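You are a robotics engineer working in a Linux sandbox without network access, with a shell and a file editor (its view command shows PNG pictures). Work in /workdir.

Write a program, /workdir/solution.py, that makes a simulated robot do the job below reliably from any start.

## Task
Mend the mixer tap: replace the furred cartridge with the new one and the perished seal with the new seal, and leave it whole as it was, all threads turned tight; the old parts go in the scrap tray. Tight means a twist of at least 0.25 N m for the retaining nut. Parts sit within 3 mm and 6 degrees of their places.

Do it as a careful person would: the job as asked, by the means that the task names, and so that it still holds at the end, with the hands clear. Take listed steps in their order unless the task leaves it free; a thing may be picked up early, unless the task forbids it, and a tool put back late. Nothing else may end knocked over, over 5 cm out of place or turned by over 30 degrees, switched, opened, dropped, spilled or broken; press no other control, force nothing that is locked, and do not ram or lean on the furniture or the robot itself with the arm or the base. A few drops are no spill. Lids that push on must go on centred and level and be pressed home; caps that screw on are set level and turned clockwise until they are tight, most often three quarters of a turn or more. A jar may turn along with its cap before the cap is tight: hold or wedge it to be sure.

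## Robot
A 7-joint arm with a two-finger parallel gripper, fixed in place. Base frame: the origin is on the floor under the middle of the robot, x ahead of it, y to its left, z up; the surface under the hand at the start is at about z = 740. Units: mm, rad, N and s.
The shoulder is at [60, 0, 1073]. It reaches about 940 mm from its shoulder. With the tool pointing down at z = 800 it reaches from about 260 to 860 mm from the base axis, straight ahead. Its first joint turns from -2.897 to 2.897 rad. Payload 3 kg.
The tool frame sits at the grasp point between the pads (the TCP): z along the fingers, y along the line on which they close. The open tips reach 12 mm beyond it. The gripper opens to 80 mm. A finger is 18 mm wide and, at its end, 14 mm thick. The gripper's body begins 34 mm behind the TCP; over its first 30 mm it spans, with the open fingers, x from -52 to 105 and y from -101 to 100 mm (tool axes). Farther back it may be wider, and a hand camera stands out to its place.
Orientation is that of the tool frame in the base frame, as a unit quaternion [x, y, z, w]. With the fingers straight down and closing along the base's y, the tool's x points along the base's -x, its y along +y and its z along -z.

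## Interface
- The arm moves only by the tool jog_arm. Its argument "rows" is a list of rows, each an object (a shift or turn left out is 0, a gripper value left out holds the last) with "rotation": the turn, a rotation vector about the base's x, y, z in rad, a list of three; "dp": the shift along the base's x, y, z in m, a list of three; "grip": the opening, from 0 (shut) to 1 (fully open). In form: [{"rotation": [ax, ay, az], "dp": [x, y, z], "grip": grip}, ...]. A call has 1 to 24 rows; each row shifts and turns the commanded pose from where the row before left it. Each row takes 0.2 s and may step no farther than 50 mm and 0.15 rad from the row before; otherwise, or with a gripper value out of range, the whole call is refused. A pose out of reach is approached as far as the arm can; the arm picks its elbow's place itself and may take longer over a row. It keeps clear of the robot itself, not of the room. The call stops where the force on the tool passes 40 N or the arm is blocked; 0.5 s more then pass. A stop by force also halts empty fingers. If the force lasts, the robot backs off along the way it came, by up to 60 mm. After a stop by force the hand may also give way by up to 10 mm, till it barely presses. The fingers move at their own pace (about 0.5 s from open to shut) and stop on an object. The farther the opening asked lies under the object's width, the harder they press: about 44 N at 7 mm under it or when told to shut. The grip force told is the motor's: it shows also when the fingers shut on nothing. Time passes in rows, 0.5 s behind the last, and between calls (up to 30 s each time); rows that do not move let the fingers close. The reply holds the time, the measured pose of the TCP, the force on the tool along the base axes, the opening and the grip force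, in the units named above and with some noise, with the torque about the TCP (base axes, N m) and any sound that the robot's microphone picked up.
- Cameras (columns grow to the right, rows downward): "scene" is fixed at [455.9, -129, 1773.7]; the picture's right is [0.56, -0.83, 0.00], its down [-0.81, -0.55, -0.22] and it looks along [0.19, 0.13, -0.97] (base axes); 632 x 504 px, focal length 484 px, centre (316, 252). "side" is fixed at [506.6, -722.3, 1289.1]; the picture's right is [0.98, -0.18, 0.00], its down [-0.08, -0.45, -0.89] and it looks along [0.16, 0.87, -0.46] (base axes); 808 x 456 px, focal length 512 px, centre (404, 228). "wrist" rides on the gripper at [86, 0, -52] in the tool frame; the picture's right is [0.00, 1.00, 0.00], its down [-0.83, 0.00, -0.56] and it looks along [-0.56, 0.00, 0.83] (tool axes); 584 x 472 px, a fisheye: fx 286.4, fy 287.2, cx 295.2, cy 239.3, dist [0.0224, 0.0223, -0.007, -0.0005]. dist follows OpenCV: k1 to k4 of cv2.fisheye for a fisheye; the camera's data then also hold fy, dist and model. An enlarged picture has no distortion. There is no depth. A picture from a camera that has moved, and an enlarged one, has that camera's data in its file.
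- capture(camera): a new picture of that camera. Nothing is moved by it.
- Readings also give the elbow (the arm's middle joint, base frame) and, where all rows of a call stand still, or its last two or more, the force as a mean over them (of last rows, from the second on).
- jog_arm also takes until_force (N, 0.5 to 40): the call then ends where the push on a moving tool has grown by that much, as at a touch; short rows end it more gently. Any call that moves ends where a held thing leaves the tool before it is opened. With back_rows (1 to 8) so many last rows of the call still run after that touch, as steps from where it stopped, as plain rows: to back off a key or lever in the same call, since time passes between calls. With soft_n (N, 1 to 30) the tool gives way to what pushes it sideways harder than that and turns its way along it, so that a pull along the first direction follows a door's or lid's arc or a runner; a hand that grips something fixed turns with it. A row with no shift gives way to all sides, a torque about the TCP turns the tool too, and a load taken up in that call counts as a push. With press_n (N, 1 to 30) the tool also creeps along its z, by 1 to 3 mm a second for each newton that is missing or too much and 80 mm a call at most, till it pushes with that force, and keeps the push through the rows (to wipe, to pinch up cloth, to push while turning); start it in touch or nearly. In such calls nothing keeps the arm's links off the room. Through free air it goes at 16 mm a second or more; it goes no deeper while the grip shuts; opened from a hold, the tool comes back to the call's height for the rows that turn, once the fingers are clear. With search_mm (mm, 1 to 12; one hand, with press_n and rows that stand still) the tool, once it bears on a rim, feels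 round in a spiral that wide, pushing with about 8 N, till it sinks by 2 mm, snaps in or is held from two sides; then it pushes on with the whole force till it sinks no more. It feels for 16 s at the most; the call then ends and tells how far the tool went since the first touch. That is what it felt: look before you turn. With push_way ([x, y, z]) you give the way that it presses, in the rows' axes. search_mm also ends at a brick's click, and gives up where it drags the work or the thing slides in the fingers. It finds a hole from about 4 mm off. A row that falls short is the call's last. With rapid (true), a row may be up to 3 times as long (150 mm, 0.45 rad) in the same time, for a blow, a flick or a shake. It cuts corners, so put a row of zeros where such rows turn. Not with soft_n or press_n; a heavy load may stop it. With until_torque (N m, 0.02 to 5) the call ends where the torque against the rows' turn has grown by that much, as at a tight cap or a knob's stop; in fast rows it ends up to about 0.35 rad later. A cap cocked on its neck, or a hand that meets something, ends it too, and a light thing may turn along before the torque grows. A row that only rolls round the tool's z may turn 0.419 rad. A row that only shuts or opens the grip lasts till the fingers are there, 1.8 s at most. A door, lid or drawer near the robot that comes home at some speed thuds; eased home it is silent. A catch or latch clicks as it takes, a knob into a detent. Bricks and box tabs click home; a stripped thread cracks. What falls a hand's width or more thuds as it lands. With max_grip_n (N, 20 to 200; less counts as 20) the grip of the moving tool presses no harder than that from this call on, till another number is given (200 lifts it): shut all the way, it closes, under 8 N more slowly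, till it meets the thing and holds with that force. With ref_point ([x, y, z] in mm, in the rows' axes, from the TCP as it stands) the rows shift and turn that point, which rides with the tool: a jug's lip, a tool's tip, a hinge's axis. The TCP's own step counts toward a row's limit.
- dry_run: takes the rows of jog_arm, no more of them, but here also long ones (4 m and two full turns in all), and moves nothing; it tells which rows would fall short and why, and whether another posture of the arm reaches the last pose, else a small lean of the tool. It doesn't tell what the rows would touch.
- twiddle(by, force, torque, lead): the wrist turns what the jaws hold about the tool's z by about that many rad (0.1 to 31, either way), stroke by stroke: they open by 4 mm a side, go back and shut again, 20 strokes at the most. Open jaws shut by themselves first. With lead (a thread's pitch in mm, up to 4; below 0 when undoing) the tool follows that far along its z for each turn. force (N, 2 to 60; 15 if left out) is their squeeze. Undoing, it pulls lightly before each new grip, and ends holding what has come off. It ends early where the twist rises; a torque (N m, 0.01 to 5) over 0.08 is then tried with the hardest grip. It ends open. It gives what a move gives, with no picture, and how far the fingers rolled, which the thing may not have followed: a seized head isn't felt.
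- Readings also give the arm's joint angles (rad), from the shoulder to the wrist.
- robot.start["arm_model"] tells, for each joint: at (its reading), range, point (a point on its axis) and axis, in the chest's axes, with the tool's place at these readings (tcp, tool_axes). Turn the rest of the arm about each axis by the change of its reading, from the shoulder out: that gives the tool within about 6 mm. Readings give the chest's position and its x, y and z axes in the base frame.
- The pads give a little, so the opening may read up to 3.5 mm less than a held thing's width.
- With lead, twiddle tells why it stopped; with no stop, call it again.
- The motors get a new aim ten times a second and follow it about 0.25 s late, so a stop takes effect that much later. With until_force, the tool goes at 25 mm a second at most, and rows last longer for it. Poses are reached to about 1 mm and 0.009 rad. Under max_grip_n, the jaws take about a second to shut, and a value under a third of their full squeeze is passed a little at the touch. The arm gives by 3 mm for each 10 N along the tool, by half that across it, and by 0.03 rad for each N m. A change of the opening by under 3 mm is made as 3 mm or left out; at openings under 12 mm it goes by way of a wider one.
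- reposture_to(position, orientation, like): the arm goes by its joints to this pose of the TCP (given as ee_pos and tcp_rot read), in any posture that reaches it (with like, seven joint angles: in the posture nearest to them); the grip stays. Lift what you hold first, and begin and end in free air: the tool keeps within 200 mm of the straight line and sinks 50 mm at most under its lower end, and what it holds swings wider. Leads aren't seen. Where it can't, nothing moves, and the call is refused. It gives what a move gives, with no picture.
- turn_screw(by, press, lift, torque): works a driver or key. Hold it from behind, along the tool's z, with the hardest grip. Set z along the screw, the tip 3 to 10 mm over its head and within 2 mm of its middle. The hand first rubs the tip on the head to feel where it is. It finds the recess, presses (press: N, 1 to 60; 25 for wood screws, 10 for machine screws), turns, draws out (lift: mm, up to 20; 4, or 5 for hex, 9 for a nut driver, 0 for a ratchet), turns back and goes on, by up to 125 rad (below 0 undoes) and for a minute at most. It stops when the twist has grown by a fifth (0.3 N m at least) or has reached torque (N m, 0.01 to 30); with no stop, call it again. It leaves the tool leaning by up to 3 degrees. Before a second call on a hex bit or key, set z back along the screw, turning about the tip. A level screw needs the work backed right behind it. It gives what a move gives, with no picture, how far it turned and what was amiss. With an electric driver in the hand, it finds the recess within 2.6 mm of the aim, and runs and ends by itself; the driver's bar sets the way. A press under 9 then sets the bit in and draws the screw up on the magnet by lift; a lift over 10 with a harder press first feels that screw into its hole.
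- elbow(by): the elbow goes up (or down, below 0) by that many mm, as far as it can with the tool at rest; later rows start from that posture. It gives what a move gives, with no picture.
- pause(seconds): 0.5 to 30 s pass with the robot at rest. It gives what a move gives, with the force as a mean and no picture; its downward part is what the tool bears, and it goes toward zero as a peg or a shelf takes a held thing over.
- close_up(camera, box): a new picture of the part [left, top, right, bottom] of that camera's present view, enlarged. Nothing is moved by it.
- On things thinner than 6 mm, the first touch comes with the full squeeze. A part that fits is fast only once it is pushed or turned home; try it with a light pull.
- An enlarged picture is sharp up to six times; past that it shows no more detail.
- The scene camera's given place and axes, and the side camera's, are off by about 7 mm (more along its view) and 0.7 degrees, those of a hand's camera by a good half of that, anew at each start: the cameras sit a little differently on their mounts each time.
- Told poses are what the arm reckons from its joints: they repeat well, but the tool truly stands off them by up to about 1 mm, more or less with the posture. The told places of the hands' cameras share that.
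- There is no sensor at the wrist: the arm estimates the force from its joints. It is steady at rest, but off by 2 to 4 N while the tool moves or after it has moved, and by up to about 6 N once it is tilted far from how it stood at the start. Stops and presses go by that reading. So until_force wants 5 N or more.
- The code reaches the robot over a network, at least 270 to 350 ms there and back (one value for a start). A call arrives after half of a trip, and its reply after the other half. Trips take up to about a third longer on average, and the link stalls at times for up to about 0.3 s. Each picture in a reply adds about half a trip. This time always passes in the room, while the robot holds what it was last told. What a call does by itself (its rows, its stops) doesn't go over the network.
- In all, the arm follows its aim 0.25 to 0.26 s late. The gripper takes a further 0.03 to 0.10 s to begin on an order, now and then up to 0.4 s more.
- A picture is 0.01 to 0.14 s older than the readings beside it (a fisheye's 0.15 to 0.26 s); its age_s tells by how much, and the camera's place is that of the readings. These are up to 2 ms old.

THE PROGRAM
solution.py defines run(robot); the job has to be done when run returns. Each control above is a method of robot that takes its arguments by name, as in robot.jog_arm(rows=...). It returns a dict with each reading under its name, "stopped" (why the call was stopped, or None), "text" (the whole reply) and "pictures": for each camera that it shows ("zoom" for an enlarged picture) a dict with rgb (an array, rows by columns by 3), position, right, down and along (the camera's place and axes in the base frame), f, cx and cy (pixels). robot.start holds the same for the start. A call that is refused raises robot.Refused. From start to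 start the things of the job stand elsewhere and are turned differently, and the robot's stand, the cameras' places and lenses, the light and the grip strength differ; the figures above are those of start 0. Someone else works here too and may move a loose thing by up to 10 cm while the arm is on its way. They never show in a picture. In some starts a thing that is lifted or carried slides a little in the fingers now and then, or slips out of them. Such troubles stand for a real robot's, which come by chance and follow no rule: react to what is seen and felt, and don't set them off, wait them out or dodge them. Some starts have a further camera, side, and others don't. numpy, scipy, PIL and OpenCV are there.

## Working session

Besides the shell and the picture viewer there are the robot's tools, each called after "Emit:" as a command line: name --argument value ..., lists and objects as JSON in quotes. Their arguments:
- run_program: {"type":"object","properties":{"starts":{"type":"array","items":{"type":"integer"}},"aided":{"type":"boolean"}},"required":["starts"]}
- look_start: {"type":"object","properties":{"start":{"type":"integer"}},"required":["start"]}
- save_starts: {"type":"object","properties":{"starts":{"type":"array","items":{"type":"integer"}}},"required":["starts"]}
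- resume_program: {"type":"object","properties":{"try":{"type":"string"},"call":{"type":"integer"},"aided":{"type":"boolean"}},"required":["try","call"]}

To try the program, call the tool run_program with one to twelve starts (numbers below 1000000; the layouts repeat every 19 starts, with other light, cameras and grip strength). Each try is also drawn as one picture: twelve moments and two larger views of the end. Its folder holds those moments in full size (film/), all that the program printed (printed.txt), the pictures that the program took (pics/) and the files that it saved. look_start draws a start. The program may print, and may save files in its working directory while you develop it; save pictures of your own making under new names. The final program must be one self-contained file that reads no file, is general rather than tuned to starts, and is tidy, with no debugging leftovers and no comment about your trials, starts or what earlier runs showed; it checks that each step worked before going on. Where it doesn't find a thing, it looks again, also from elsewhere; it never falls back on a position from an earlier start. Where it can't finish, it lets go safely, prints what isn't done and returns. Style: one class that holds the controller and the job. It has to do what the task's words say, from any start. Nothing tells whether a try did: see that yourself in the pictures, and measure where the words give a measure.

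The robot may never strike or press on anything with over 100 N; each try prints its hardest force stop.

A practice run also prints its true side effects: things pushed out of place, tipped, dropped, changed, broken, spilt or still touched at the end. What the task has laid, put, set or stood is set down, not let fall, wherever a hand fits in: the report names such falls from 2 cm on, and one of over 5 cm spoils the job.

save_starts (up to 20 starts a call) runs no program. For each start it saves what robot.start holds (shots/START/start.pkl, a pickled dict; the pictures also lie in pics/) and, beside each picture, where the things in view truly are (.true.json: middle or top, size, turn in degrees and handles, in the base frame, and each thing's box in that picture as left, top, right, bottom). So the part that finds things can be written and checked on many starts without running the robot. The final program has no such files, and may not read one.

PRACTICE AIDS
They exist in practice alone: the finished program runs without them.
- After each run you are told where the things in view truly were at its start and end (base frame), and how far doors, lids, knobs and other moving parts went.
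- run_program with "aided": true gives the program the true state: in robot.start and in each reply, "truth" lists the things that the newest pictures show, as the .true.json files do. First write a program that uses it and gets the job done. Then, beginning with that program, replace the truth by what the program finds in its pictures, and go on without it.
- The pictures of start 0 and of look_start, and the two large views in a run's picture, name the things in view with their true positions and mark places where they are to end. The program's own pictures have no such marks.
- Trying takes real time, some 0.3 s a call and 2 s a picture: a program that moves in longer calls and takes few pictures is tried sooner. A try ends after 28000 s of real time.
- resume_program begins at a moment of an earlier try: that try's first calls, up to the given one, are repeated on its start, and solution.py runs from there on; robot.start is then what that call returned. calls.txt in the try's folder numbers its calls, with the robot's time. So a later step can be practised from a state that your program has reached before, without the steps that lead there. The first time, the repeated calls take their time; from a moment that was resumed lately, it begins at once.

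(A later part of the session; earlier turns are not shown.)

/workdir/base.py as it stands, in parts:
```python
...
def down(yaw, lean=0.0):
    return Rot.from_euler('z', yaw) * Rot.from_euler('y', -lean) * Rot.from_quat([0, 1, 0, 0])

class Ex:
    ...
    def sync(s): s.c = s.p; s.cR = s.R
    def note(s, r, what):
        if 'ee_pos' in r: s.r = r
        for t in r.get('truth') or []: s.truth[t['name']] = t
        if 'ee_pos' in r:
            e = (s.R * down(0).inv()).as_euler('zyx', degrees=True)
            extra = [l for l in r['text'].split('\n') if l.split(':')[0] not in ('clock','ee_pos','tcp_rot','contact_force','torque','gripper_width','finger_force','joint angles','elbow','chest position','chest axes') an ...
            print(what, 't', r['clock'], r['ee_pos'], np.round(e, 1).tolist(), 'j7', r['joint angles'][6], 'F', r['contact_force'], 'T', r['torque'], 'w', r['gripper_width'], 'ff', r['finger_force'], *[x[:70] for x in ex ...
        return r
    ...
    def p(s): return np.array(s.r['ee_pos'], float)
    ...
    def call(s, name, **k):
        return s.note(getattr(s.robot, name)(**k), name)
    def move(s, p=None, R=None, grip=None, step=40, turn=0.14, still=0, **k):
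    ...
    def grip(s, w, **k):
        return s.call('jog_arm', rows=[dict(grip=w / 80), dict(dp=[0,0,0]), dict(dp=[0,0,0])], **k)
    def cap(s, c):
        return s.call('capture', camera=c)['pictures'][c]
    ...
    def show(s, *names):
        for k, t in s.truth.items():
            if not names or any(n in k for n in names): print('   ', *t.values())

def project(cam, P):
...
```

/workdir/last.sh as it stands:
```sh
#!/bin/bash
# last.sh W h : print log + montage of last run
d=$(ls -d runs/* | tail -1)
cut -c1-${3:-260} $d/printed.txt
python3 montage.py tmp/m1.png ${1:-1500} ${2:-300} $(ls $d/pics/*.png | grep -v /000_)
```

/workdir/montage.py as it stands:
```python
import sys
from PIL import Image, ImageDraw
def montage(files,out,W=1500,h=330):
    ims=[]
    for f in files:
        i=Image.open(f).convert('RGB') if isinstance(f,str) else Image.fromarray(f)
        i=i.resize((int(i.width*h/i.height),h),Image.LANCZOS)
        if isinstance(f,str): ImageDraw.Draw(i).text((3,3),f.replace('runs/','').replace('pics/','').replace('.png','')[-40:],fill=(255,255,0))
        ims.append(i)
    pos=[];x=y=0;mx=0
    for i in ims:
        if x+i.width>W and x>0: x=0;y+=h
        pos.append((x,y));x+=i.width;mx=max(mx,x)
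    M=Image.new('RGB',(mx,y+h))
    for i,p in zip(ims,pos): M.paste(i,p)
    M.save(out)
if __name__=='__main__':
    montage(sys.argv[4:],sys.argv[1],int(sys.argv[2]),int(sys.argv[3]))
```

```bash
cd /workdir && ./last.sh 1600 300 | sed -e 's/jog_arm t //; s/j7 [-0-9.]* //; s/F \[[^]]*\] //' | head -66
```

```text
start t 404.7 [737.9, 40.2, 874.2] [15.8, 0.6, -0.1] T [-0.06, -0.12, 0.01] w 58.2 ff 0.0 9.91 times; it has an f, cx and cy of its own
406.1 [738.6, 39.9, 876.1] [28.8, 0.2, 0.2] T [0.04, -0.01, -0.01] w 58.2 ff 0.0
407.7 [738.5, 40.3, 876.0] [28.6, 0.3, 0.1] T [-0.24, -0.25, 0.16] w 38.1 ff 44.0 mean force: [0.83, 1.4, 0.12]
409.1 [738.5, 40.3, 875.9] [26.6, -0.1, 0.2] T [-0.24, -0.18, 0.3] w 37.8 ff 43.3 mean force: [1.07, 1.05, 0.53]
410.5 [738.7, 40.4, 875.9] [24.3, -0.1, 0.1] T [0.05, 0.02, 0.13] w 37.8 ff 42.0 mean force: [0.14, 0.82, 0.73]
411.9 [738.6, 40.3, 875.9] [21.8, 0.0, 0.1] T [0.4, 0.45, 0.24] w 37.4 ff 41.0 mean force: [-0.07, 1.68, 1.04]
413.3 [738.6, 40.3, 875.9] [20.4, 0.0, 0.1] T [0.22, 0.24, 0.66] w 37.4 ff 41.3 mean force: [0.59, 1.3, 0.86]
414.7 [738.7, 40.3, 875.8] [17.8, 0.1, 0.2] T [-0.46, -0.11, 0.76] w 37.4 ff 40.8 mean force: [0.68, 0.94, 0.97]
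416.4 [738.6, 40.4, 875.8] [28.4, 0.1, 0.1] T [-0.08, -0.12, -0.09] w 37.4 ff 40.9 mean force: [0.27, 1.74, 0.9]
418.0 [738.4, 40.6, 875.8] [40.0, 0.1, -0.0] T [-0.07, 0.01, 0.11] w 37.4 ff 40.3 mean force: [-0.35, 1.35, 2.14]
419.6 [738.3, 40.7, 875.8] [51.6, 0.1, -0.0] T [0.19, 0.13, -0.05] w 37.4 ff 41.9 mean force: [-0.54, -0.29, 1.17]
421.2 [738.3, 40.8, 875.8] [62.9, 0.1, -0.1] T [0.06, -0.02, 0.01] w 37.4 ff 41.0 mean force: [-3.14, 2.14, 1.09]
422.9 [738.1, 40.8, 875.9] [74.5, 0.3, -0.0] T [0.11, -0.34, -0.07] w 37.4 ff 41.3 mean force: [-3.5, 2.87, 1.09]
424.5 [738.0, 40.9, 875.9] [86.0, 0.1, -0.1] T [0.15, 0.08, -0.06] w 37.4 ff 40.7 mean force: [-2.46, 3.28, 1.85]
426.1 [737.9, 40.9, 876.0] [97.5, 0.1, -0.1] T [0.03, -0.36, -0.23] w 37.4 ff 40.6 mean force: [-1.77, 4.4, 1.85]
427.7 [737.8, 40.6, 876.2] [109.0, 0.1, -0.1] T [0.06, -0.12, -0.23] w 37.4 ff 40.9 mean force: [-1.49, 3.94, 1.55]
429.1 [737.8, 40.7, 876.2] [103.2, 0.1, -0.1] T [0.02, 0.0, -0.24] w 37.4 ff 41.1 mean force: [-0.71, 3.61, 1.83]
430.5 [737.9, 40.7, 876.2] [97.7, 0.1, -0.1] T [-0.01, 0.28, -0.11] w 37.4 ff 41.2 mean force: [-0.84, 4.06, 1.77]
432.0 [737.9, 40.7, 876.2] [91.7, 0.1, -0.1] T [0.1, 0.0, -0.14] w 37.4 ff 40.5 mean force: [-1.88, 4.12, 0.87]
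433.4 [738.0, 40.7, 876.2] [86.2, 0.2, -0.1] T [0.24, -0.06, 0.0] w 37.4 ff 40.9 mean force: [-2.51, 2.63, 1.19]
434.8 [738.1, 40.6, 876.1] [80.5, 0.2, -0.1] T [0.3, -0.42, 0.04] w 37.4 ff 40.9 mean force: [-3.21, 3.82, 1.78]
436.2 [738.1, 40.6, 876.1] [74.6, 0.3, -0.0] T [0.11, -0.45, -0.02] w 37.4 ff 40.6 mean force: [-3.49, 3.61, 1.11]
437.6 [738.2, 40.6, 876.1] [68.9, 0.1, -0.1] T [0.17, 0.22, -0.16] w 37.4 ff 41.6 mean force: [-2.75, 4.55, 0.93]
439.0 [738.3, 40.6, 876.1] [63.2, 0.3, -0.0] T [-0.09, 0.1, -0.14] w 37.4 ff 41.2 mean force: [-2.77, 4.14, 1.04]
440.4 [738.3, 40.5, 876.0] [57.5, 0.3, -0.0] T [0.04, -0.29, -0.11] w 37.4 ff 40.3 mean force: [-2.87, 5.17, 0.91]
441.8 [738.4, 40.5, 875.9] [51.8, 0.3, 0.0] T [-0.08, -0.34, -0.16] w 37.4 ff 41.4 mean force: [-2.5, 3.59, 0.87]
443.2 [738.4, 40.5, 875.9] [45.8, 0.1, -0.0] T [-0.03, -0.11, -0.16] w 37.4 ff 41.0 mean force: [-0.25, 2.7, 1.15]
444.7 [738.4, 40.4, 875.9] [40.1, 0.2, -0.1] T [-0.11, 0.39, -0.08] w 37.4 ff 41.1 mean force: [0.57, 1.1, 1.76]
446.1 [738.5, 40.4, 875.8] [34.6, 0.1, 0.1] T [0.05, 0.34, 0.15] w 37.4 ff 39.9 mean force: [0.73, 0.26, 1.93]
447.5 [738.5, 40.3, 875.8] [28.7, 0.0, 0.1] T [0.08, -0.24, -0.07] w 37.4 ff 41.3 mean force: [0.09, 0.37, 1.47]
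448.9 [738.5, 40.3, 875.8] [23.5, 0.0, 0.1] T [0.08, 0.36, 0.01] w 37.4 ff 40.7 mean force: [0.29, 0.46, 1.11]
450.4 [738.6, 40.2, 875.8] [17.7, 0.1, 0.1] T [-0.12, 0.03, 0.63] w 37.4 ff 41.2 mean force: [-0.2, -0.07, 1.25]
451.8 [738.6, 40.1, 875.7] [12.5, 0.0, 0.1] T [0.47, 0.2, 0.53] w 37.4 ff 40.5 mean force: [0.03, -0.14, 1.69]
453.2 [738.5, 40.1, 875.7] [7.2, 0.0, 0.1] T [0.5, 0.0, 0.97] w 37.4 ff 41.5 mean force: [0.15, 0.05, 2.03]
    retaining nut [738.0, 40.0, 870.0] [39.0, 39.0, 20.0] 114.0 0 [860.0, 879.0]
455.3 [738.4, 40.1, 875.7] [5.7, 0.0, 0.1] T [0.15, 0.01, -0.11] w 60.2 ff 0.0 mean force: [-0.14, 0.57, 1.85]
456.5 [738.4, 39.5, 939.4] [0.2, -0.2, 0.2] T [-0.15, 0.0, -0.03] w 60.2 ff 0.1
458.5 [539.8, 59.7, 940.1] [-0.2, -0.2, 0.1] T [0.03, 0.06, -0.17] w 70.4 ff 0.1
460.1 [541.0, 60.0, 798.2] [-0.1, -0.1, 0.2] T [-0.2, -0.11, -0.02] w 70.4 ff 0.1
461.7 [540.7, 60.2, 757.7] [-0.1, -0.1, 0.1] T [0.18, -0.06, -0.06] w 70.4 ff 0.0
463.3 [540.6, 60.1, 757.8] [-0.1, -0.1, 0.2] T [0.17, -0.05, -0.06] w 46.4 ff 43.6 mean force: [0.56, 1.05, 0.99]
465.9 [540.5, 60.3, 935.4] [-0.1, -0.1, 0.2] T [0.06, 0.05, -0.17] w 46.4 ff 43.3
467.7 [738.8, 39.4, 935.0] [-0.1, -0.1, 0.2] T [-0.07, 0.18, 0.09] w 46.4 ff 44.7
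473.3 [738.7, 40.1, 877.2] [-0.1, -0.1, 0.2] T [0.13, -0.07, -0.13] w 46.4 ff 44.3 stopped in row 21: the force on the tool changed by as much as was ask
474.7 [738.8, 40.1, 877.1] [-0.1, -0.1, 0.2] T [0.15, -0.07, -0.12] w 46.4 ff 44.4 mean force: [0.1, 0.7, 3.97]
476.2 [738.9, 40.1, 877.1] [-0.1, -0.2, 0.2] T [0.16, -0.05, -0.12] w 46.4 ff 43.3 mean force: [-0.45, 0.61, 5.99]
477.6 [739.0, 40.1, 877.0] [-0.1, -0.2, 0.3] T [0.15, -0.05, -0.12] w 46.4 ff 44.1 mean force: [-1.21, 0.57, 7.8]
479.0 [739.0, 40.1, 877.0] [-0.1, -0.3, 0.3] T [0.18, -0.04, -0.12] w 46.4 ff 44.1 mean force: [-0.47, 1.23, 10.71]
480.4 [739.2, 40.1, 876.9] [-0.1, -0.2, 0.3] T [0.16, 0.01, -0.12] w 46.4 ff 44.1 mean force: [-3.61, 0.44, 13.22]
    trim dome [739.0, 40.0, 874.0] [47.0, 47.0, 29.0] -90.0 0 [859.0, 888.0]
481.9 [738.9, 40.1, 877.1] [-0.1, -0.1, 0.2] T [0.14, -0.07, -0.11] w 46.4 ff 43.9
483.6 [738.9, 40.1, 877.2] [-0.1, -0.1, 0.2] T [0.13, -0.05, -0.1] w 70.4 ff 0.0 mean force: [0.13, 0.61, 1.67]
484.8 [737.4, 39.3, 939.7] [-0.1, -0.1, 0.2] T [0.09, 0.3, 0.01] w 70.4 ff 0.0
486.7 [579.3, 180.1, 939.8] [0.1, -13.2, -0.2] T [0.24, 0.05, -0.04] w 70.4 ff 0.0
488.3 [579.0, 179.5, 797.6] [0.2, -13.0, 0.0] T [0.04, -0.03, 0.05] w 60.2 ff 0.1
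490.0 [579.2, 179.9, 757.7] [0.2, -13.0, 0.0] T [-0.06, -0.14, -0.34] w 60.2 ff 0.0
491.6 [579.1, 179.8, 757.6] [0.2, -13.0, 0.0] T [-0.05, -0.07, -0.29] w 38.4 ff 43.9 mean force: [-0.25, 0.53, 1.48]
494.4 [578.7, 179.5, 940.0] [0.2, -13.0, 0.0] T [0.07, -0.21, -0.22] w 38.4 ff 43.7
496.4 [737.8, 39.1, 929.3] [0.2, 0.0, -0.0] T [-0.09, 0.1, 0.13] w 38.4 ff 44.5
499.3 [738.0, 39.8, 919.5] [0.2, 0.0, -0.0] T [0.05, 0.02, 0.07] w 38.4 ff 44.4 stopped in row 6: the force on the tool changed by as much as was aske
500.7 [737.9, 39.6, 918.2] [0.2, 0.0, -0.0] T [0.06, 0.04, 0.05] w 38.4 ff 44.2 mean force: [0.03, 0.46, 0.91]
502.1 [737.8, 39.8, 916.9] [0.2, 0.0, -0.0] T [-0.02, 0.07, 0.05] w 38.4 ff 44.4 mean force: [0.02, 0.66, 0.86]
503.5 [738.0, 39.9, 915.8] [0.2, 0.0, -0.0] T [-0.01, 0.07, 0.03] w 38.4 ff 43.7 mean force: [0.05, 0.55, 1.05]
504.9 [738.0, 40.0, 914.5] [0.2, 0.0, -0.0] T [-0.06, 0.09, 0.0] w 38.4 ff 43.5 mean force: [-0.22, 0.79, 1.19]
506.4 [737.9, 39.9, 913.4] [0.2, 0.0, -0.0] T [-0.04, 0.11, -0.03] w 38.4 ff 43.9 mean force: [-0.33, 0.76, 1.34]
507.8 [738.1, 39.6, 912.2] [0.2, 0.0, -0.0] T [-0.07, 0.08, -0.01] w 38.4 ff 44.0 mean force: [-0.54, 0.97, 1.12]
```

View /workdir/tmp/m1.png

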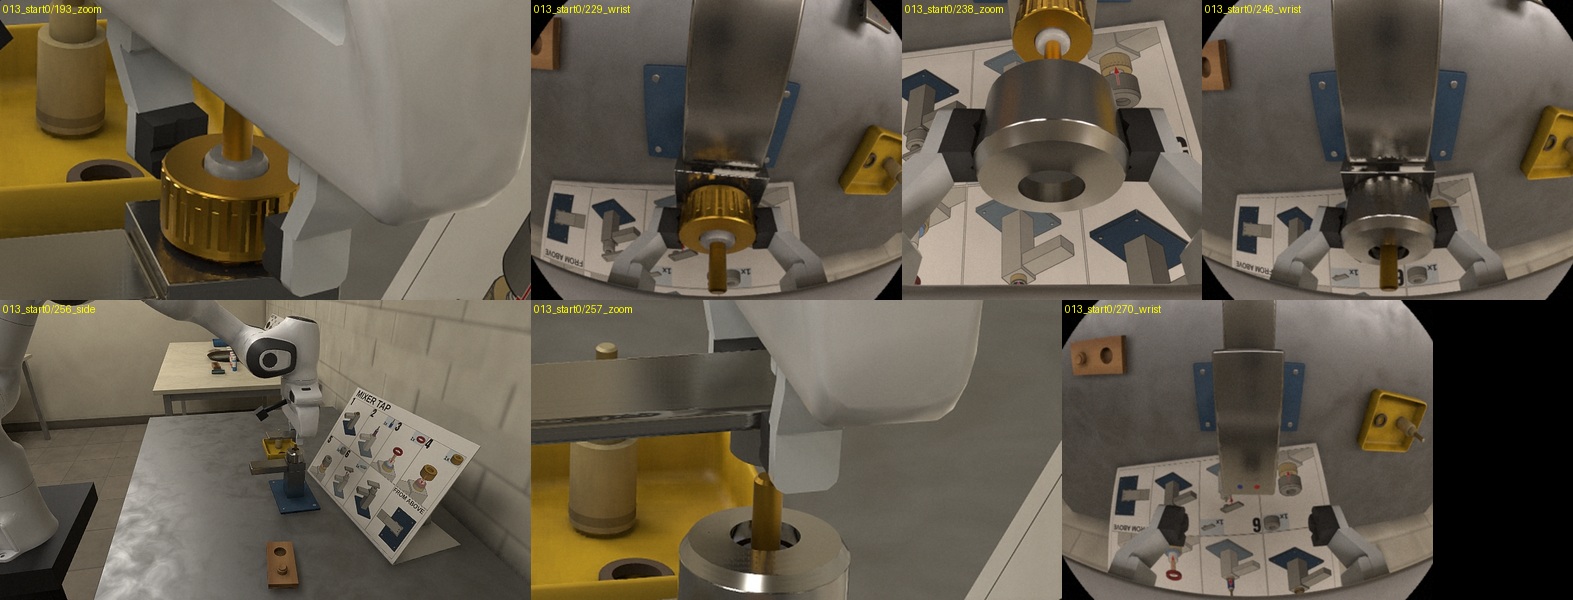

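```bash
cd /workdir && grep -E " 473\.| 467\." runs/013_start0/calls.txt; cat > step.py <<'E'
def run(robot):
    e = Ex(robot)
    A = np.array([738.,40])
    def pick(P, w, top, **k):
        for i in range(3):
            e.move([P[0],P[1],P[2]+40], grip=w); e.move(P, step=10); e.grip(0, **k)
            try: return e.move([P[0],P[1],top], step=20)
            except AssertionError: pass
    for i in range(12):
        e.move(e.c-[0,0,1.5], still=2)
        if e.r['contact_force'][2]>30: break
    e.cap('wrist'); e.show('dome')
    e.move(e.p); e.grip(70); e.move([*A,940])
    e.move([579.7,179.7,940], down(0,np.radians(13)))
    pick([579.3,179.7,757.9], 60, 940)
    e.move([*A, 930], down(0)); e.cap('wrist'); e.show('handle')
    e.move([*A, 900], step=3, until_force=8)
    for i in range(14):
        e.move(e.c-[0,0,1.5], still=2)
        if e.r['contact_force'][2]>30: break
    e.move(e.p); e.grip(70); e.move([*A,960]); e.cap('wrist'); e.show('handle')
E
cat base.py step.py > solution.py
```

```text
197 467.7 s jog_arm
199 473.3 s jog_arm
```

Emit:
resume_program --try "013_start0" --call 199 --aided true

```text
start 0: the program ran to its end; ended at 531 s after 40 calls; force stops 0; side effects: none; picture: runs/014_start0/film.png
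truly, at the start (base frame, mm): new cartridge middle [637.0, -55.0, 776.0], turned 141.0 degrees; new seal middle [639.0, -239.0, 765.0], turned -99.0 degrees; trim dome middle [738.0, 40.0, 873.0], turned -90.0 degrees; mixer handle middle [709.0, 40.0, 902.0], turned -90.0 degrees; scrap top [763.0, 310.0, 744.0], turned -92.0 degrees; spares block middle [643.0, -211.0, 753.0], turned -99.0 degrees
truly, at the end (base frame, mm): new cartridge middle [738.0, 40.0, 870.0], turned 72.0 degrees; retaining nut middle [738.0, 40.0, 870.0], turned 114.0 degrees; trim dome middle [738.0, 40.0, 873.0], turned -90.0 degrees; mixer handle middle [709.0, 40.0, 902.0], turned -90.0 degrees; furred cartridge middle [763.0, 336.0, 780.0], turned -90.0 degrees; perished seal middle [764.0, 283.0, 746.0], turned -90.0 degrees; scrap top [763.0, 308.0, 744.0], turned -92.0 degrees; tap leaflet middle [943.0, -34.0, 873.0], turned -81.0 degrees; scrap tray middle [763.0, 308.0, 754.0], turned -92.0 degrees; spares block middle [643.0, -212.0, 753.0], turned -99.0 degrees
509.5 [738.2, 40.0, 908.6] [0.0, 0.2, -0.0] j7 0.065 F [0.0, 0.3, 1.4] T [-0.04, 0.02, 0.05] w 38.4 ff 44.0 stopped in row 10: the force on the tool changed by as much as was ask
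jog_arm t 510.9 [738.3, 40.1, 908.5] [-0.0, 0.1, 0.1] j7 0.063 F [-0.6, 0.2, 4.4] T [-0.01, -0.02, 0.06] w 38.4 ff 44.3 mean force: [-0.61, 0.23, 4.29]
jog_arm t 512.3 [738.3, 40.1, 908.4] [0.0, -0.1, 0.1] j7 0.063 F [-1.4, 0.1, 6.5] T [0.02, -0.01, 0.06] w 38.4 ff 44.4 mean force: [-1.42, 0.07, 6.42]
jog_arm t 513.8 [738.4, 40.2, 908.4] [0.0, -0.1, 0.1] j7 0.063 F [-2.1, 0.0, 8.1] T [0.01, 0.01, 0.06] w 38.4 ff 44.0 mean force: [-2.15, 0.0, 8.17]
jog_arm t 515.1 [738.4, 40.2, 908.3] [0.0, -0.2, 0.1] j7 0.063 F [-3.7, -0.1, 11.6] T [0.01, 0.02, 0.07] w 38.4 ff 43.6 mean force: [-3.69, -0.09, 11.6]
jog_arm t 516.6 [738.5, 40.2, 908.3] [0.0, -0.2, 0.1] j7 0.063 F [-4.5, -0.2, 13.3] T [0.01, 0.03, 0.06] w 38.4 ff 44.3 mean force: [-4.6, -0.2, 13.38]
jog_arm t 518.0 [738.6, 40.2, 908.2] [0.0, -0.2, 0.1] j7 0.063 F [-5.9, -0.2, 16.7] T [-0.01, 0.08, 0.06] w 38.4 ff 43.9 mean force: [-5.91, -0.21, 16.57]
jog_arm t 519.4 [738.5, 40.2, 908.1] [0.0, -0.3, 0.1] j7 0.063 F [-4.4, 0.6, 18.1] T [-0.01, 0.06, 0.06] w 38.4 ff 43.9 mean force: [-4.34, 0.64, 18.08]
jog_arm t 520.8 [737.6, 40.2, 907.2] [0.0, -0.3, 0.2] j7 0.061 F [-10.1, -0.2, 21.5] T [0.02, 0.07, 0.06] w 38.4 ff 44.2 mean force: [-10.68, -0.23, 21.56] heard: snap
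jog_arm t 522.2 [737.7, 40.2, 907.1] [0.0, -0.3, 0.2] j7 0.063 F [-8.9, -0.1, 22.5] T [0.02, 0.07, 0.05] w 38.4 ff 44.1 mean force: [-8.79, -0.16, 22.47]
jog_arm t 523.6 [737.7, 40.2, 907.1] [0.0, -0.5, 0.2] j7 0.063 F [-10.4, -0.2, 26.0] T [0.02, 0.1, 0.04] w 38.4 ff 43.5 mean force: [-10.4, -0.25, 26.04]
jog_arm t 525.0 [737.7, 40.2, 907.1] [-0.1, -0.5, 0.2] j7 0.063 F [-11.2, -0.3, 27.8] T [0.01, 0.1, 0.03] w 38.4 ff 43.9 mean force: [-11.25, -0.28, 27.8]
jog_arm t 526.4 [737.7, 40.2, 907.1] [-0.1, -0.5, 0.2] j7 0.063 F [-12.9, -0.3, 31.3] T [0.02, 0.1, 0.03] w 38.4 ff 44.3 mean force: [-12.77, -0.36, 31.17]
jog_arm t 527.4 [737.7, 40.2, 907.1] [-0.1, -0.5, 0.2] j7 0.063 F [-2.8, 0.3, 3.3] T [0.04, -0.29, 0.01] w 38.4 ff 44.6
jog_arm t 529.0 [737.8, 40.3, 907.0] [-0.1, 0.1, -0.1] j7 0.066 F [0.7, 0.5, 0.6] T [-0.03, 0.03, 0.07] w 69.4 ff 0.0 mean force: [0.56, 0.5, 0.72]
jog_arm t 530.2 [737.1, 40.0, 959.7] [-0.1, 0.1, -0.1] j7 0.066 F [-0.4, 2.0, 0.7] T [-0.07, -0.13, -0.13] w 69.4 ff 0.1
    mixer handle [709.0, 40.0, 902.0] [39.0, 98.0, 22.0] -90.0 0 [891.0, 913.0]
```

```bash
cd /workdir && ./last.sh 1600 300 | sed -e 's/jog_arm t //; s/j7 [-0-9.]* //; s/F \[[^]]*\] //; s/T \[[^]]*\] //' | head -32
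```

```text
start t 473.3 [738.6, 40.1, 877.1] [-0.1, -0.1, 0.2] w 46.4 ff 43.9 stopped in row 21: the force on the tool changed by as much as was ask
474.7 [738.7, 40.1, 877.0] [-0.1, -0.1, 0.2] w 46.4 ff 44.7 mean force: [0.1, 0.7, 3.97]
476.2 [738.9, 40.1, 876.9] [-0.1, -0.2, 0.3] w 46.4 ff 43.7 mean force: [-1.0, 0.58, 7.76]
477.6 [739.0, 40.1, 876.9] [-0.1, -0.2, 0.3] w 46.4 ff 43.9 mean force: [-2.24, 0.5, 9.68]
479.0 [738.9, 40.1, 876.9] [-0.1, -0.3, 0.3] w 46.4 ff 44.3 mean force: [-1.23, 1.24, 12.59]
480.4 [739.1, 40.1, 876.8] [-0.1, -0.2, 0.3] w 46.4 ff 43.9 mean force: [-4.45, 0.37, 15.0]
481.8 [739.1, 40.1, 876.7] [-0.1, -0.5, 0.3] w 46.4 ff 44.1 mean force: [-3.65, 1.14, 17.84]
483.2 [739.1, 40.1, 876.7] [-0.1, -0.5, 0.2] w 46.4 ff 44.1 mean force: [-4.47, 1.18, 19.66]
484.6 [738.7, 40.0, 875.7] [-0.1, -0.3, 0.3] w 46.4 ff 44.6 mean force: [-7.81, 0.44, 21.64] heard: snap
486.1 [738.7, 40.0, 875.7] [-0.1, -0.3, 0.3] w 46.4 ff 43.9 mean force: [-9.2, 0.06, 24.07]
487.5 [738.7, 40.0, 875.7] [-0.1, -0.3, 0.5] w 46.4 ff 44.5 mean force: [-11.04, -0.01, 27.64]
488.9 [738.7, 40.0, 875.6] [-0.1, -0.5, 0.3] w 46.4 ff 43.8 mean force: [-12.13, 0.04, 29.44]
490.3 [738.8, 40.0, 875.6] [-0.1, -0.6, 0.3] w 46.4 ff 43.7 mean force: [-13.98, -0.01, 32.94]
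    trim dome [738.0, 40.0, 873.0] [47.0, 47.0, 29.0] -90.0 0 [858.0, 887.0]
491.8 [738.8, 40.0, 875.6] [-0.1, -0.5, 0.3] w 46.4 ff 44.0
493.4 [738.7, 39.9, 875.3] [-0.1, -0.0, 0.1] w 70.4 ff 0.0 mean force: [0.28, 0.7, 1.68]
494.6 [737.9, 39.5, 939.3] [-0.1, -0.0, 0.1] w 70.4 ff 0.1
496.6 [579.1, 179.8, 939.0] [-0.1, -13.2, -0.2] w 70.4 ff 0.1
498.2 [579.0, 178.7, 797.5] [-0.1, -13.0, -0.2] w 60.5 ff 0.1
499.8 [579.1, 179.1, 757.9] [-0.0, -13.1, -0.2] w 60.5 ff 0.0
501.4 [579.0, 179.1, 757.9] [-0.0, -13.0, -0.2] w 38.4 ff 44.4 mean force: [-0.01, 0.76, 0.63]
504.3 [579.0, 179.9, 940.0] [-0.0, -13.0, -0.2] w 38.4 ff 43.5
506.3 [738.5, 39.3, 929.8] [0.0, -0.1, 0.3] w 38.4 ff 44.0
    mixer handle [709.0, 39.0, 924.0] [39.0, 98.0, 22.0] -90.0 0 [913.0, 936.0]
509.5 [738.2, 40.0, 908.6] [0.0, 0.2, -0.0] w 38.4 ff 44.0 stopped in row 10: the force on the tool changed by as much as was ask
510.9 [738.3, 40.1, 908.5] [-0.0, 0.1, 0.1] w 38.4 ff 44.3 mean force: [-0.61, 0.23, 4.29]
512.3 [738.3, 40.1, 908.4] [0.0, -0.1, 0.1] w 38.4 ff 44.4 mean force: [-1.42, 0.07, 6.42]
513.8 [738.4, 40.2, 908.4] [0.0, -0.1, 0.1] w 38.4 ff 44.0 mean force: [-2.15, 0.0, 8.17]
515.1 [738.4, 40.2, 908.3] [0.0, -0.2, 0.1] w 38.4 ff 43.6 mean force: [-3.69, -0.09, 11.6]
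516.6 [738.5, 40.2, 908.3] [0.0, -0.2, 0.1] w 38.4 ff 44.3 mean force: [-4.6, -0.2, 13.38]
518.0 [738.6, 40.2, 908.2] [0.0, -0.2, 0.1] w 38.4 ff 43.9 mean force: [-5.91, -0.21, 16.57]
519.4 [738.5, 40.2, 908.1] [0.0, -0.3, 0.1] w 38.4 ff 43.9 mean force: [-4.34, 0.64, 18.08]
```

```bash
cd /workdir && cat > dev_util.py <<'E'
import numpy as np, cv2, json, pickle, glob
from PIL import Image
from base import project, down
from montage import montage
def truth0(s):
    T={}
    for c in ('scene','wrist','side'):
        try:
            for o in json.load(open(f'shots/{s}/pics/000_{c}.true.json'))['things']: T[o['name']]=o
        except FileNotFoundError: pass
    return T
def start(s): return pickle.load(open(f'shots/{s}/start.pkl','rb'))
def load(f):
    c={k:(np.array(v,float) if isinstance(v,list) else v) for k,v in json.load(open(f.replace('.png','.json'))).items()}
    c['rgb']=np.array(Image.open(f).convert('RGB')); return c
def ortho(cam,x0,x1,y0,y1,z,res):
    X,Y=np.meshgrid(np.arange(x1,x0,-res),np.arange(y1,y0,-res),indexing='ij')
    uv=project(cam,np.c_[X.ravel(),Y.ravel(),np.full(X.size,z)]).reshape(*X.shape,2).astype(np.float32)
    return cv2.remap(cam['rgb'],uv,None,cv2.INTER_LINEAR)
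E
python3 -c "
from dev_util import *
ims=[]
for s in range(19):
    o=ortho(start(s)['pictures']['scene'],100,1100,-700,700,740,4)
    for x in (400,700): cv2.line(o,(0,(1100-x)//4),(10,(1100-x)//4),(0,255,0)); cv2.line(o,(170,(1100-x)//4),(180,(1100-x)//4),(0,255,0))
    cv2.putText(o,str(s),(3,15),0,.5,(255,255,0)); ims.append(o)
montage(ims,'tmp/m1.png',1760,250)
"; python3 -c "import cv2,scipy,numpy;print(cv2.__version__,scipy.__version__,numpy.__version__)"
```

```text
4.12.0 1.16.1 2.3.5
```

View /workdir/tmp/m1.png

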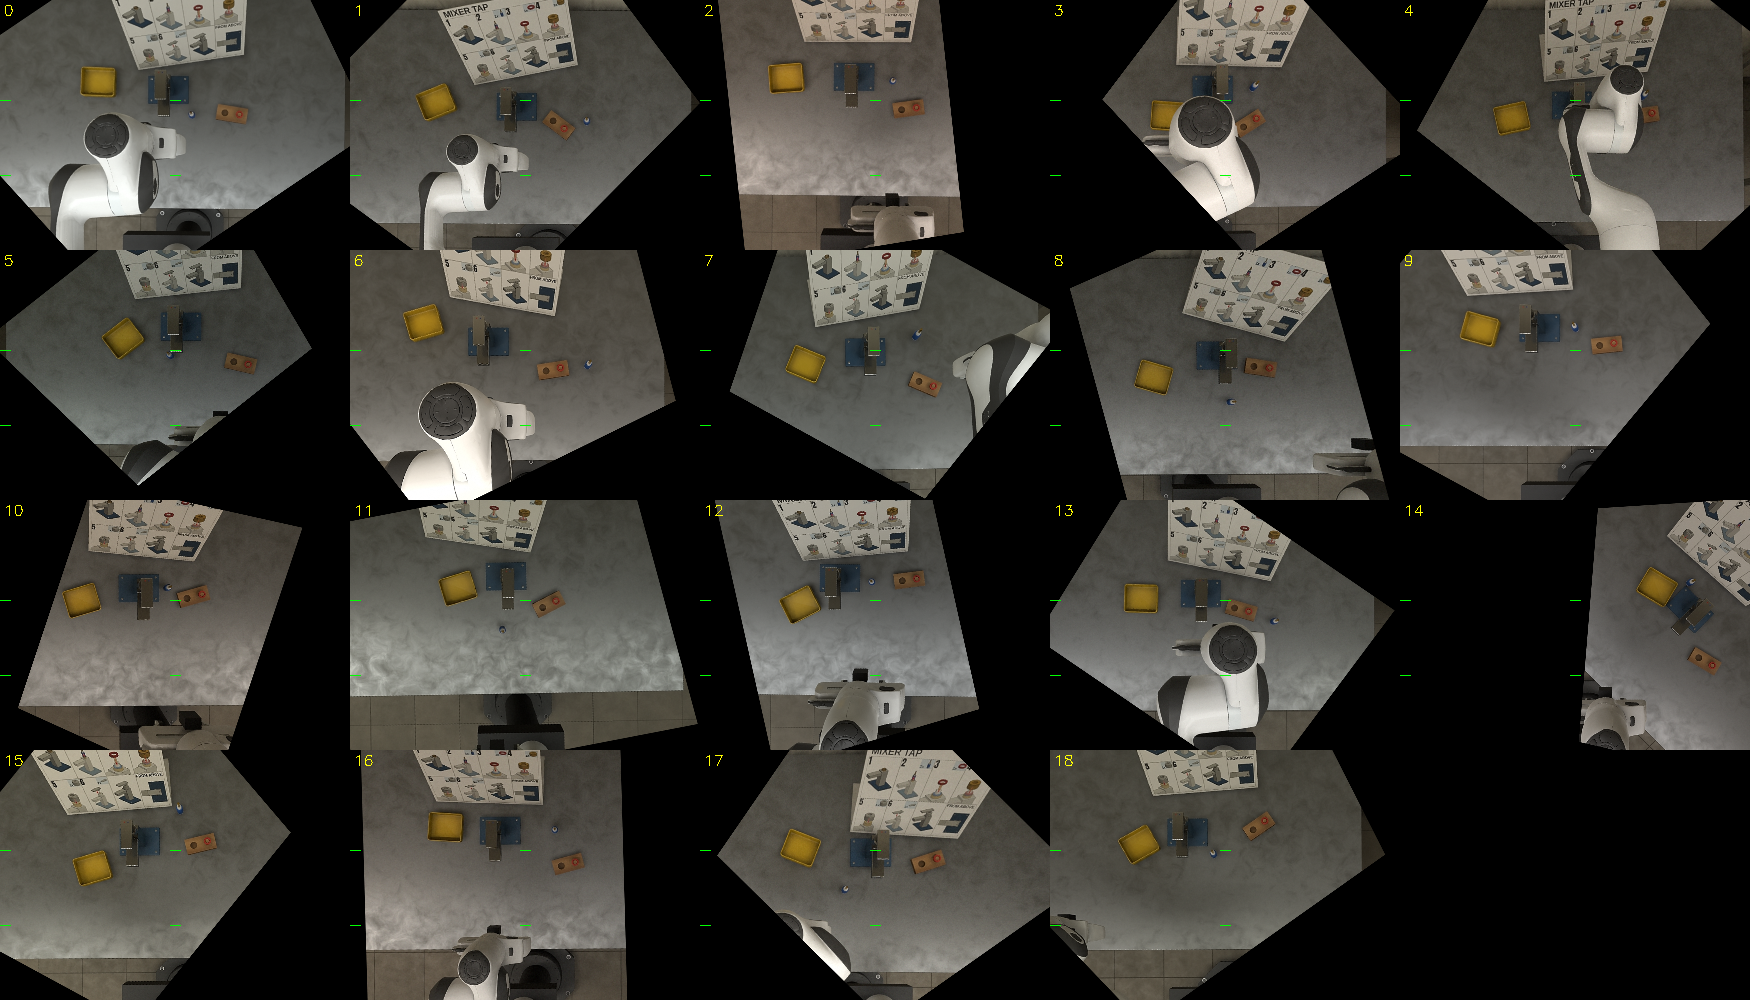

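```bash
cd /workdir && cat > step.py <<'E'
import pickle, copy
def grid(*r, d=6): return np.stack(np.meshgrid(*[np.linspace(a,b,int(abs(b-a)/d)+2) for a,b in r]),-1).reshape(-1,3)
def hand(w):
    f=np.r_[grid((-9,9),(w/2,w/2+14),(-8,12)),grid((-10,10),(w/2,w/2+26),(-34,-10))]
    return np.r_[f,f*[1,-1,1],grid((-24,24),(-102,102),(-60,-34),d=8),grid((-32,32),(-102,102),(-100,-60),d=10),grid((-52,-20),(-22,22),(-100,-38)),grid((68,105),(-16,16),(-72,-34)),grid((20,85),(-6,6),(-100,-55))]
def sdf(P,c,yaw,half):
    q=np.abs(Rot.from_euler('z',-yaw).apply(P-c))-half
    return np.linalg.norm(np.maximum(q,0),axis=1)+np.minimum(q.max(1),0)
def run(robot):
    log=[]
    try: job(robot,log)
    finally: pickle.dump(log,open('log.pkl','wb'))
def job(robot,log):
    e = Ex(robot)
    def rec(tag,p):
        log.append(dict(tag=tag,pic=p,p=e.p,q=e.r['tcp_rot'],w=e.r['gripper_width'],j=e.r['joint angles'],truth=copy.deepcopy(e.truth)))
    def cap(tag,c='wrist'): rec(tag,e.cap(c))
    def zoom(tag,P,h): rec(tag,e.zoom('wrist',P,h))
    T=lambda n: np.array(e.truth[n].get('centre') or e.truth[n]['top'])
    if 'trim dome' not in e.truth: cap('x','side')
    A = T('trim dome')[:2]; Y=np.radians(e.truth['trim dome']['yaw']+90)
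    u=np.array([np.cos(Y),np.sin(Y)]); v=np.array([-u[1],u[0]])
    e.move([*(u*300),1100], down(Y)); cap('scene','scene')
    e.move([*(A-u*130),1100]); cap('over')
    for d,z,yw,ln in [(30,1010,0,0),(0,950,0,0),(0,965,-1.5,0),(0,965,1.5,0),(0,965,3.0,0),(0,1010,1.5,0),(10,965,0,.4),(10,965,0,-.3)]:
        e.move([*(A-u*d),z], down(Y+yw,ln)); cap('cal')
    e.move([*A,965],down(Y))
    def clear(P):
        d=[sdf(P,[*A,800],Y,[25,25,70]),sdf(P,[*(A-u*73),845],Y,[50,23,13]),sdf(P,[*A,740],Y,[55,80,8])]
        if 'tap leaflet' in e.truth:
            t=e.truth['tap leaflet']; a=np.radians(t['yaw']+90)
            L=Rot.from_euler('z',-a).apply(P-[*t['centre'][:2],740])
            d.append(np.maximum(np.abs(L[:,1])-210,(-(L[:,0]+96)*.84+L[:,2]*.54)))
        return np.min(d)
    spots=[]
    for a,b in [(210,130),(210,0),(210,-110),(290,60),(290,-60),(290,180),(290,-180),(210,240)]:
        s=A-u*a+v*b
        if all(np.linalg.norm(s-u*k-T(n)[:2])>r for k in (0,70) for n,r in (('new cartridge',125),('new seal',110),('scrap',130))): spots.append(s)
    def lift(n,top):
        try: e.move([*e.c[:2],top],step=20); return True
        except AssertionError: lost(n); return False
    def lost(n):
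        print('SLIP',n,e.p); e.call('pause',seconds=2); e.grip(70); cap('lost '+n); cap('lost '+n,'scene'); print('LANDED',e.truth[n])
    def pick(n,dz,w,top,yaw=None,lean=0):
        yaw=Y if yaw is None else yaw
        for i in range(4):
            def G():
                t=e.truth[n]; P=T(n)+[0,0,dz]; R=down(yaw,lean)
                if n=='mixer handle':
                    assert t['tilt']<16,'tipped'
                    R=down(np.radians(t['yaw']+90),np.radians(t['tilt'])); P=T(n)+R.apply([-29,0,-5])
                else: assert t['tilt']<8,'tipped'
                return P,R
            P,R=G()
            e.move([*e.c[:2],max(950,e.c[2])]); e.move([*P[:2],e.c[2]],R,grip=w)
            if P[2]<800:
                e.move([*P[:2],875 if n=='new cartridge' else 830]); cap('look '+n)
                P2,R=G()
                if np.linalg.norm(P2-P)>3: print('MOVED',n,P,P2); continue
            else: cap('look '+n)
            e.move(P-R.apply([0,0,30]),R); e.move(P,step=10,until_force=10); e.grip(0)
            if e.r['gripper_width']<5: print('MISSED',n); e.grip(w); e.move(e.c+[0,0,80]); cap('missed'); continue
            if n=='retaining nut' and 860<P[2]<877:
                for k in range(3):
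                    r=e.call('twiddle',by=-25,force=40,lead=-1.5); e.sync()
                    if 'come off' in r['text']: break
                e.move(e.c+[0,0,14],step=5)
                j=e.r['joint angles'][6]; e.move(R=Rot.from_euler('z',j/2)*e.cR); e.move(R=down(Y))
            elif P[2]>850: e.move(e.c+[0,0,12],step=3)
            if lift(n,top): return
        assert 0,'no pick'
    def carry(n,dz,w,top,xy,R=None,**k):
        for i in range(3):
            pick(n,dz,w,top,**k)
            try: e.move([*xy,top],R or down(Y)); break
            except AssertionError: lost(n)
        cap('held '+n); print('HELD',n,np.round(e.R.inv().apply(T(n)-e.p),1),e.truth[n]['tilt'])
    def put(n,z,w):
        e.move([*e.c[:2],z+14]); e.move([*e.c[:2],z-6],step=4,until_force=6); e.grip(w); e.move(e.c+[0,0,70]); cap('put '+n)
    carry('mixer handle',0,60,935,spots[0],down(Y,.227)); put('mixer handle',758,60)
    carry('trim dome',4,70,935,spots[1]); put('trim dome',759,70)
    carry('retaining nut',6,60,932,spots[2]); put('retaining nut',756,60)
    def tray(k):
        a=np.radians(e.truth['scrap']['yaw']); return T('scrap')[:2]+k*np.array([np.cos(a),np.sin(a)]), down(a+np.pi/2)
    carry('perished seal',10,42,925,*tray(16)); put('perished seal',756,34)
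    carry('furred cartridge',14,40,930,*tray(-28)); put('furred cartridge',794,36)
    cap('scene2','scene')
    P=T('new cartridge')+[0,0,14]; H=hand(36)
    best=max((min(clear(down(Y+a,l).apply(H)+P),15)-abs(a)*2-abs(l)*20,Y+a,l) for a in np.arange(-1.8,3.3,.15) for l in (0,-.2,.2,-.4,.4))
    print('PLAN',best)
    def fit(n,z,w,press=0):
        t=T(n)+(np.r_[u*29,0] if 'handle' in n else 0)
        e.move([*(e.c[:2]+A-t[:2]),e.c[2]])
        e.move([*e.c[:2],z-8],step=4,until_force=6); print('FIT',n,e.p[2]-z)
        if e.p[2]>z+5: e.call('jog_arm',rows=[dict(dp=[0,0,0])]*4,press_n=10,search_mm=4); e.sync(); print('SEARCH',n,e.p[2]-z, e.r['text'][-300:])
        if press: e.call('jog_arm',rows=[dict(dp=[0,0,0])]*10,press_n=press); e.sync(); print('PRESS',n,e.p[2]-z, 'snap' in e.r['text'])
        if 'nut' in n:
            for k in range(4):
                r=e.call('twiddle',by=25,force=30,lead=1.5,torque=.5); e.sync()
                if r['stopped']: break
            j=e.r['joint angles'][6]; e.move(R=Rot.from_euler('z',j/2)*e.cR)
        e.grip(w); e.move([*e.c[:2],950]); e.move([*A,935+15*('handle' in n)],down(Y)); cap('fitted '+n); e.show(n)
    carry('new cartridge',14,36,930,A,down(Y,best[2]),yaw=best[1],lean=best[2]); fit('new cartridge',884,36)
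    carry('new seal',9,42,925,A); fit('new seal',881,40)
    carry('retaining nut',6,60,932,A); fit('retaining nut',880,60)
    carry('trim dome',4,70,935,A); fit('trim dome',877,70,27)
    carry('mixer handle',0,60,935,A); fit('mixer handle',907,70,27)
    e.move([*(A-u*100),1050]); cap('end','scene')
E
cat base.py step.py > solution.py; cp step.py aided_step.py
```

```text
(no output)
```

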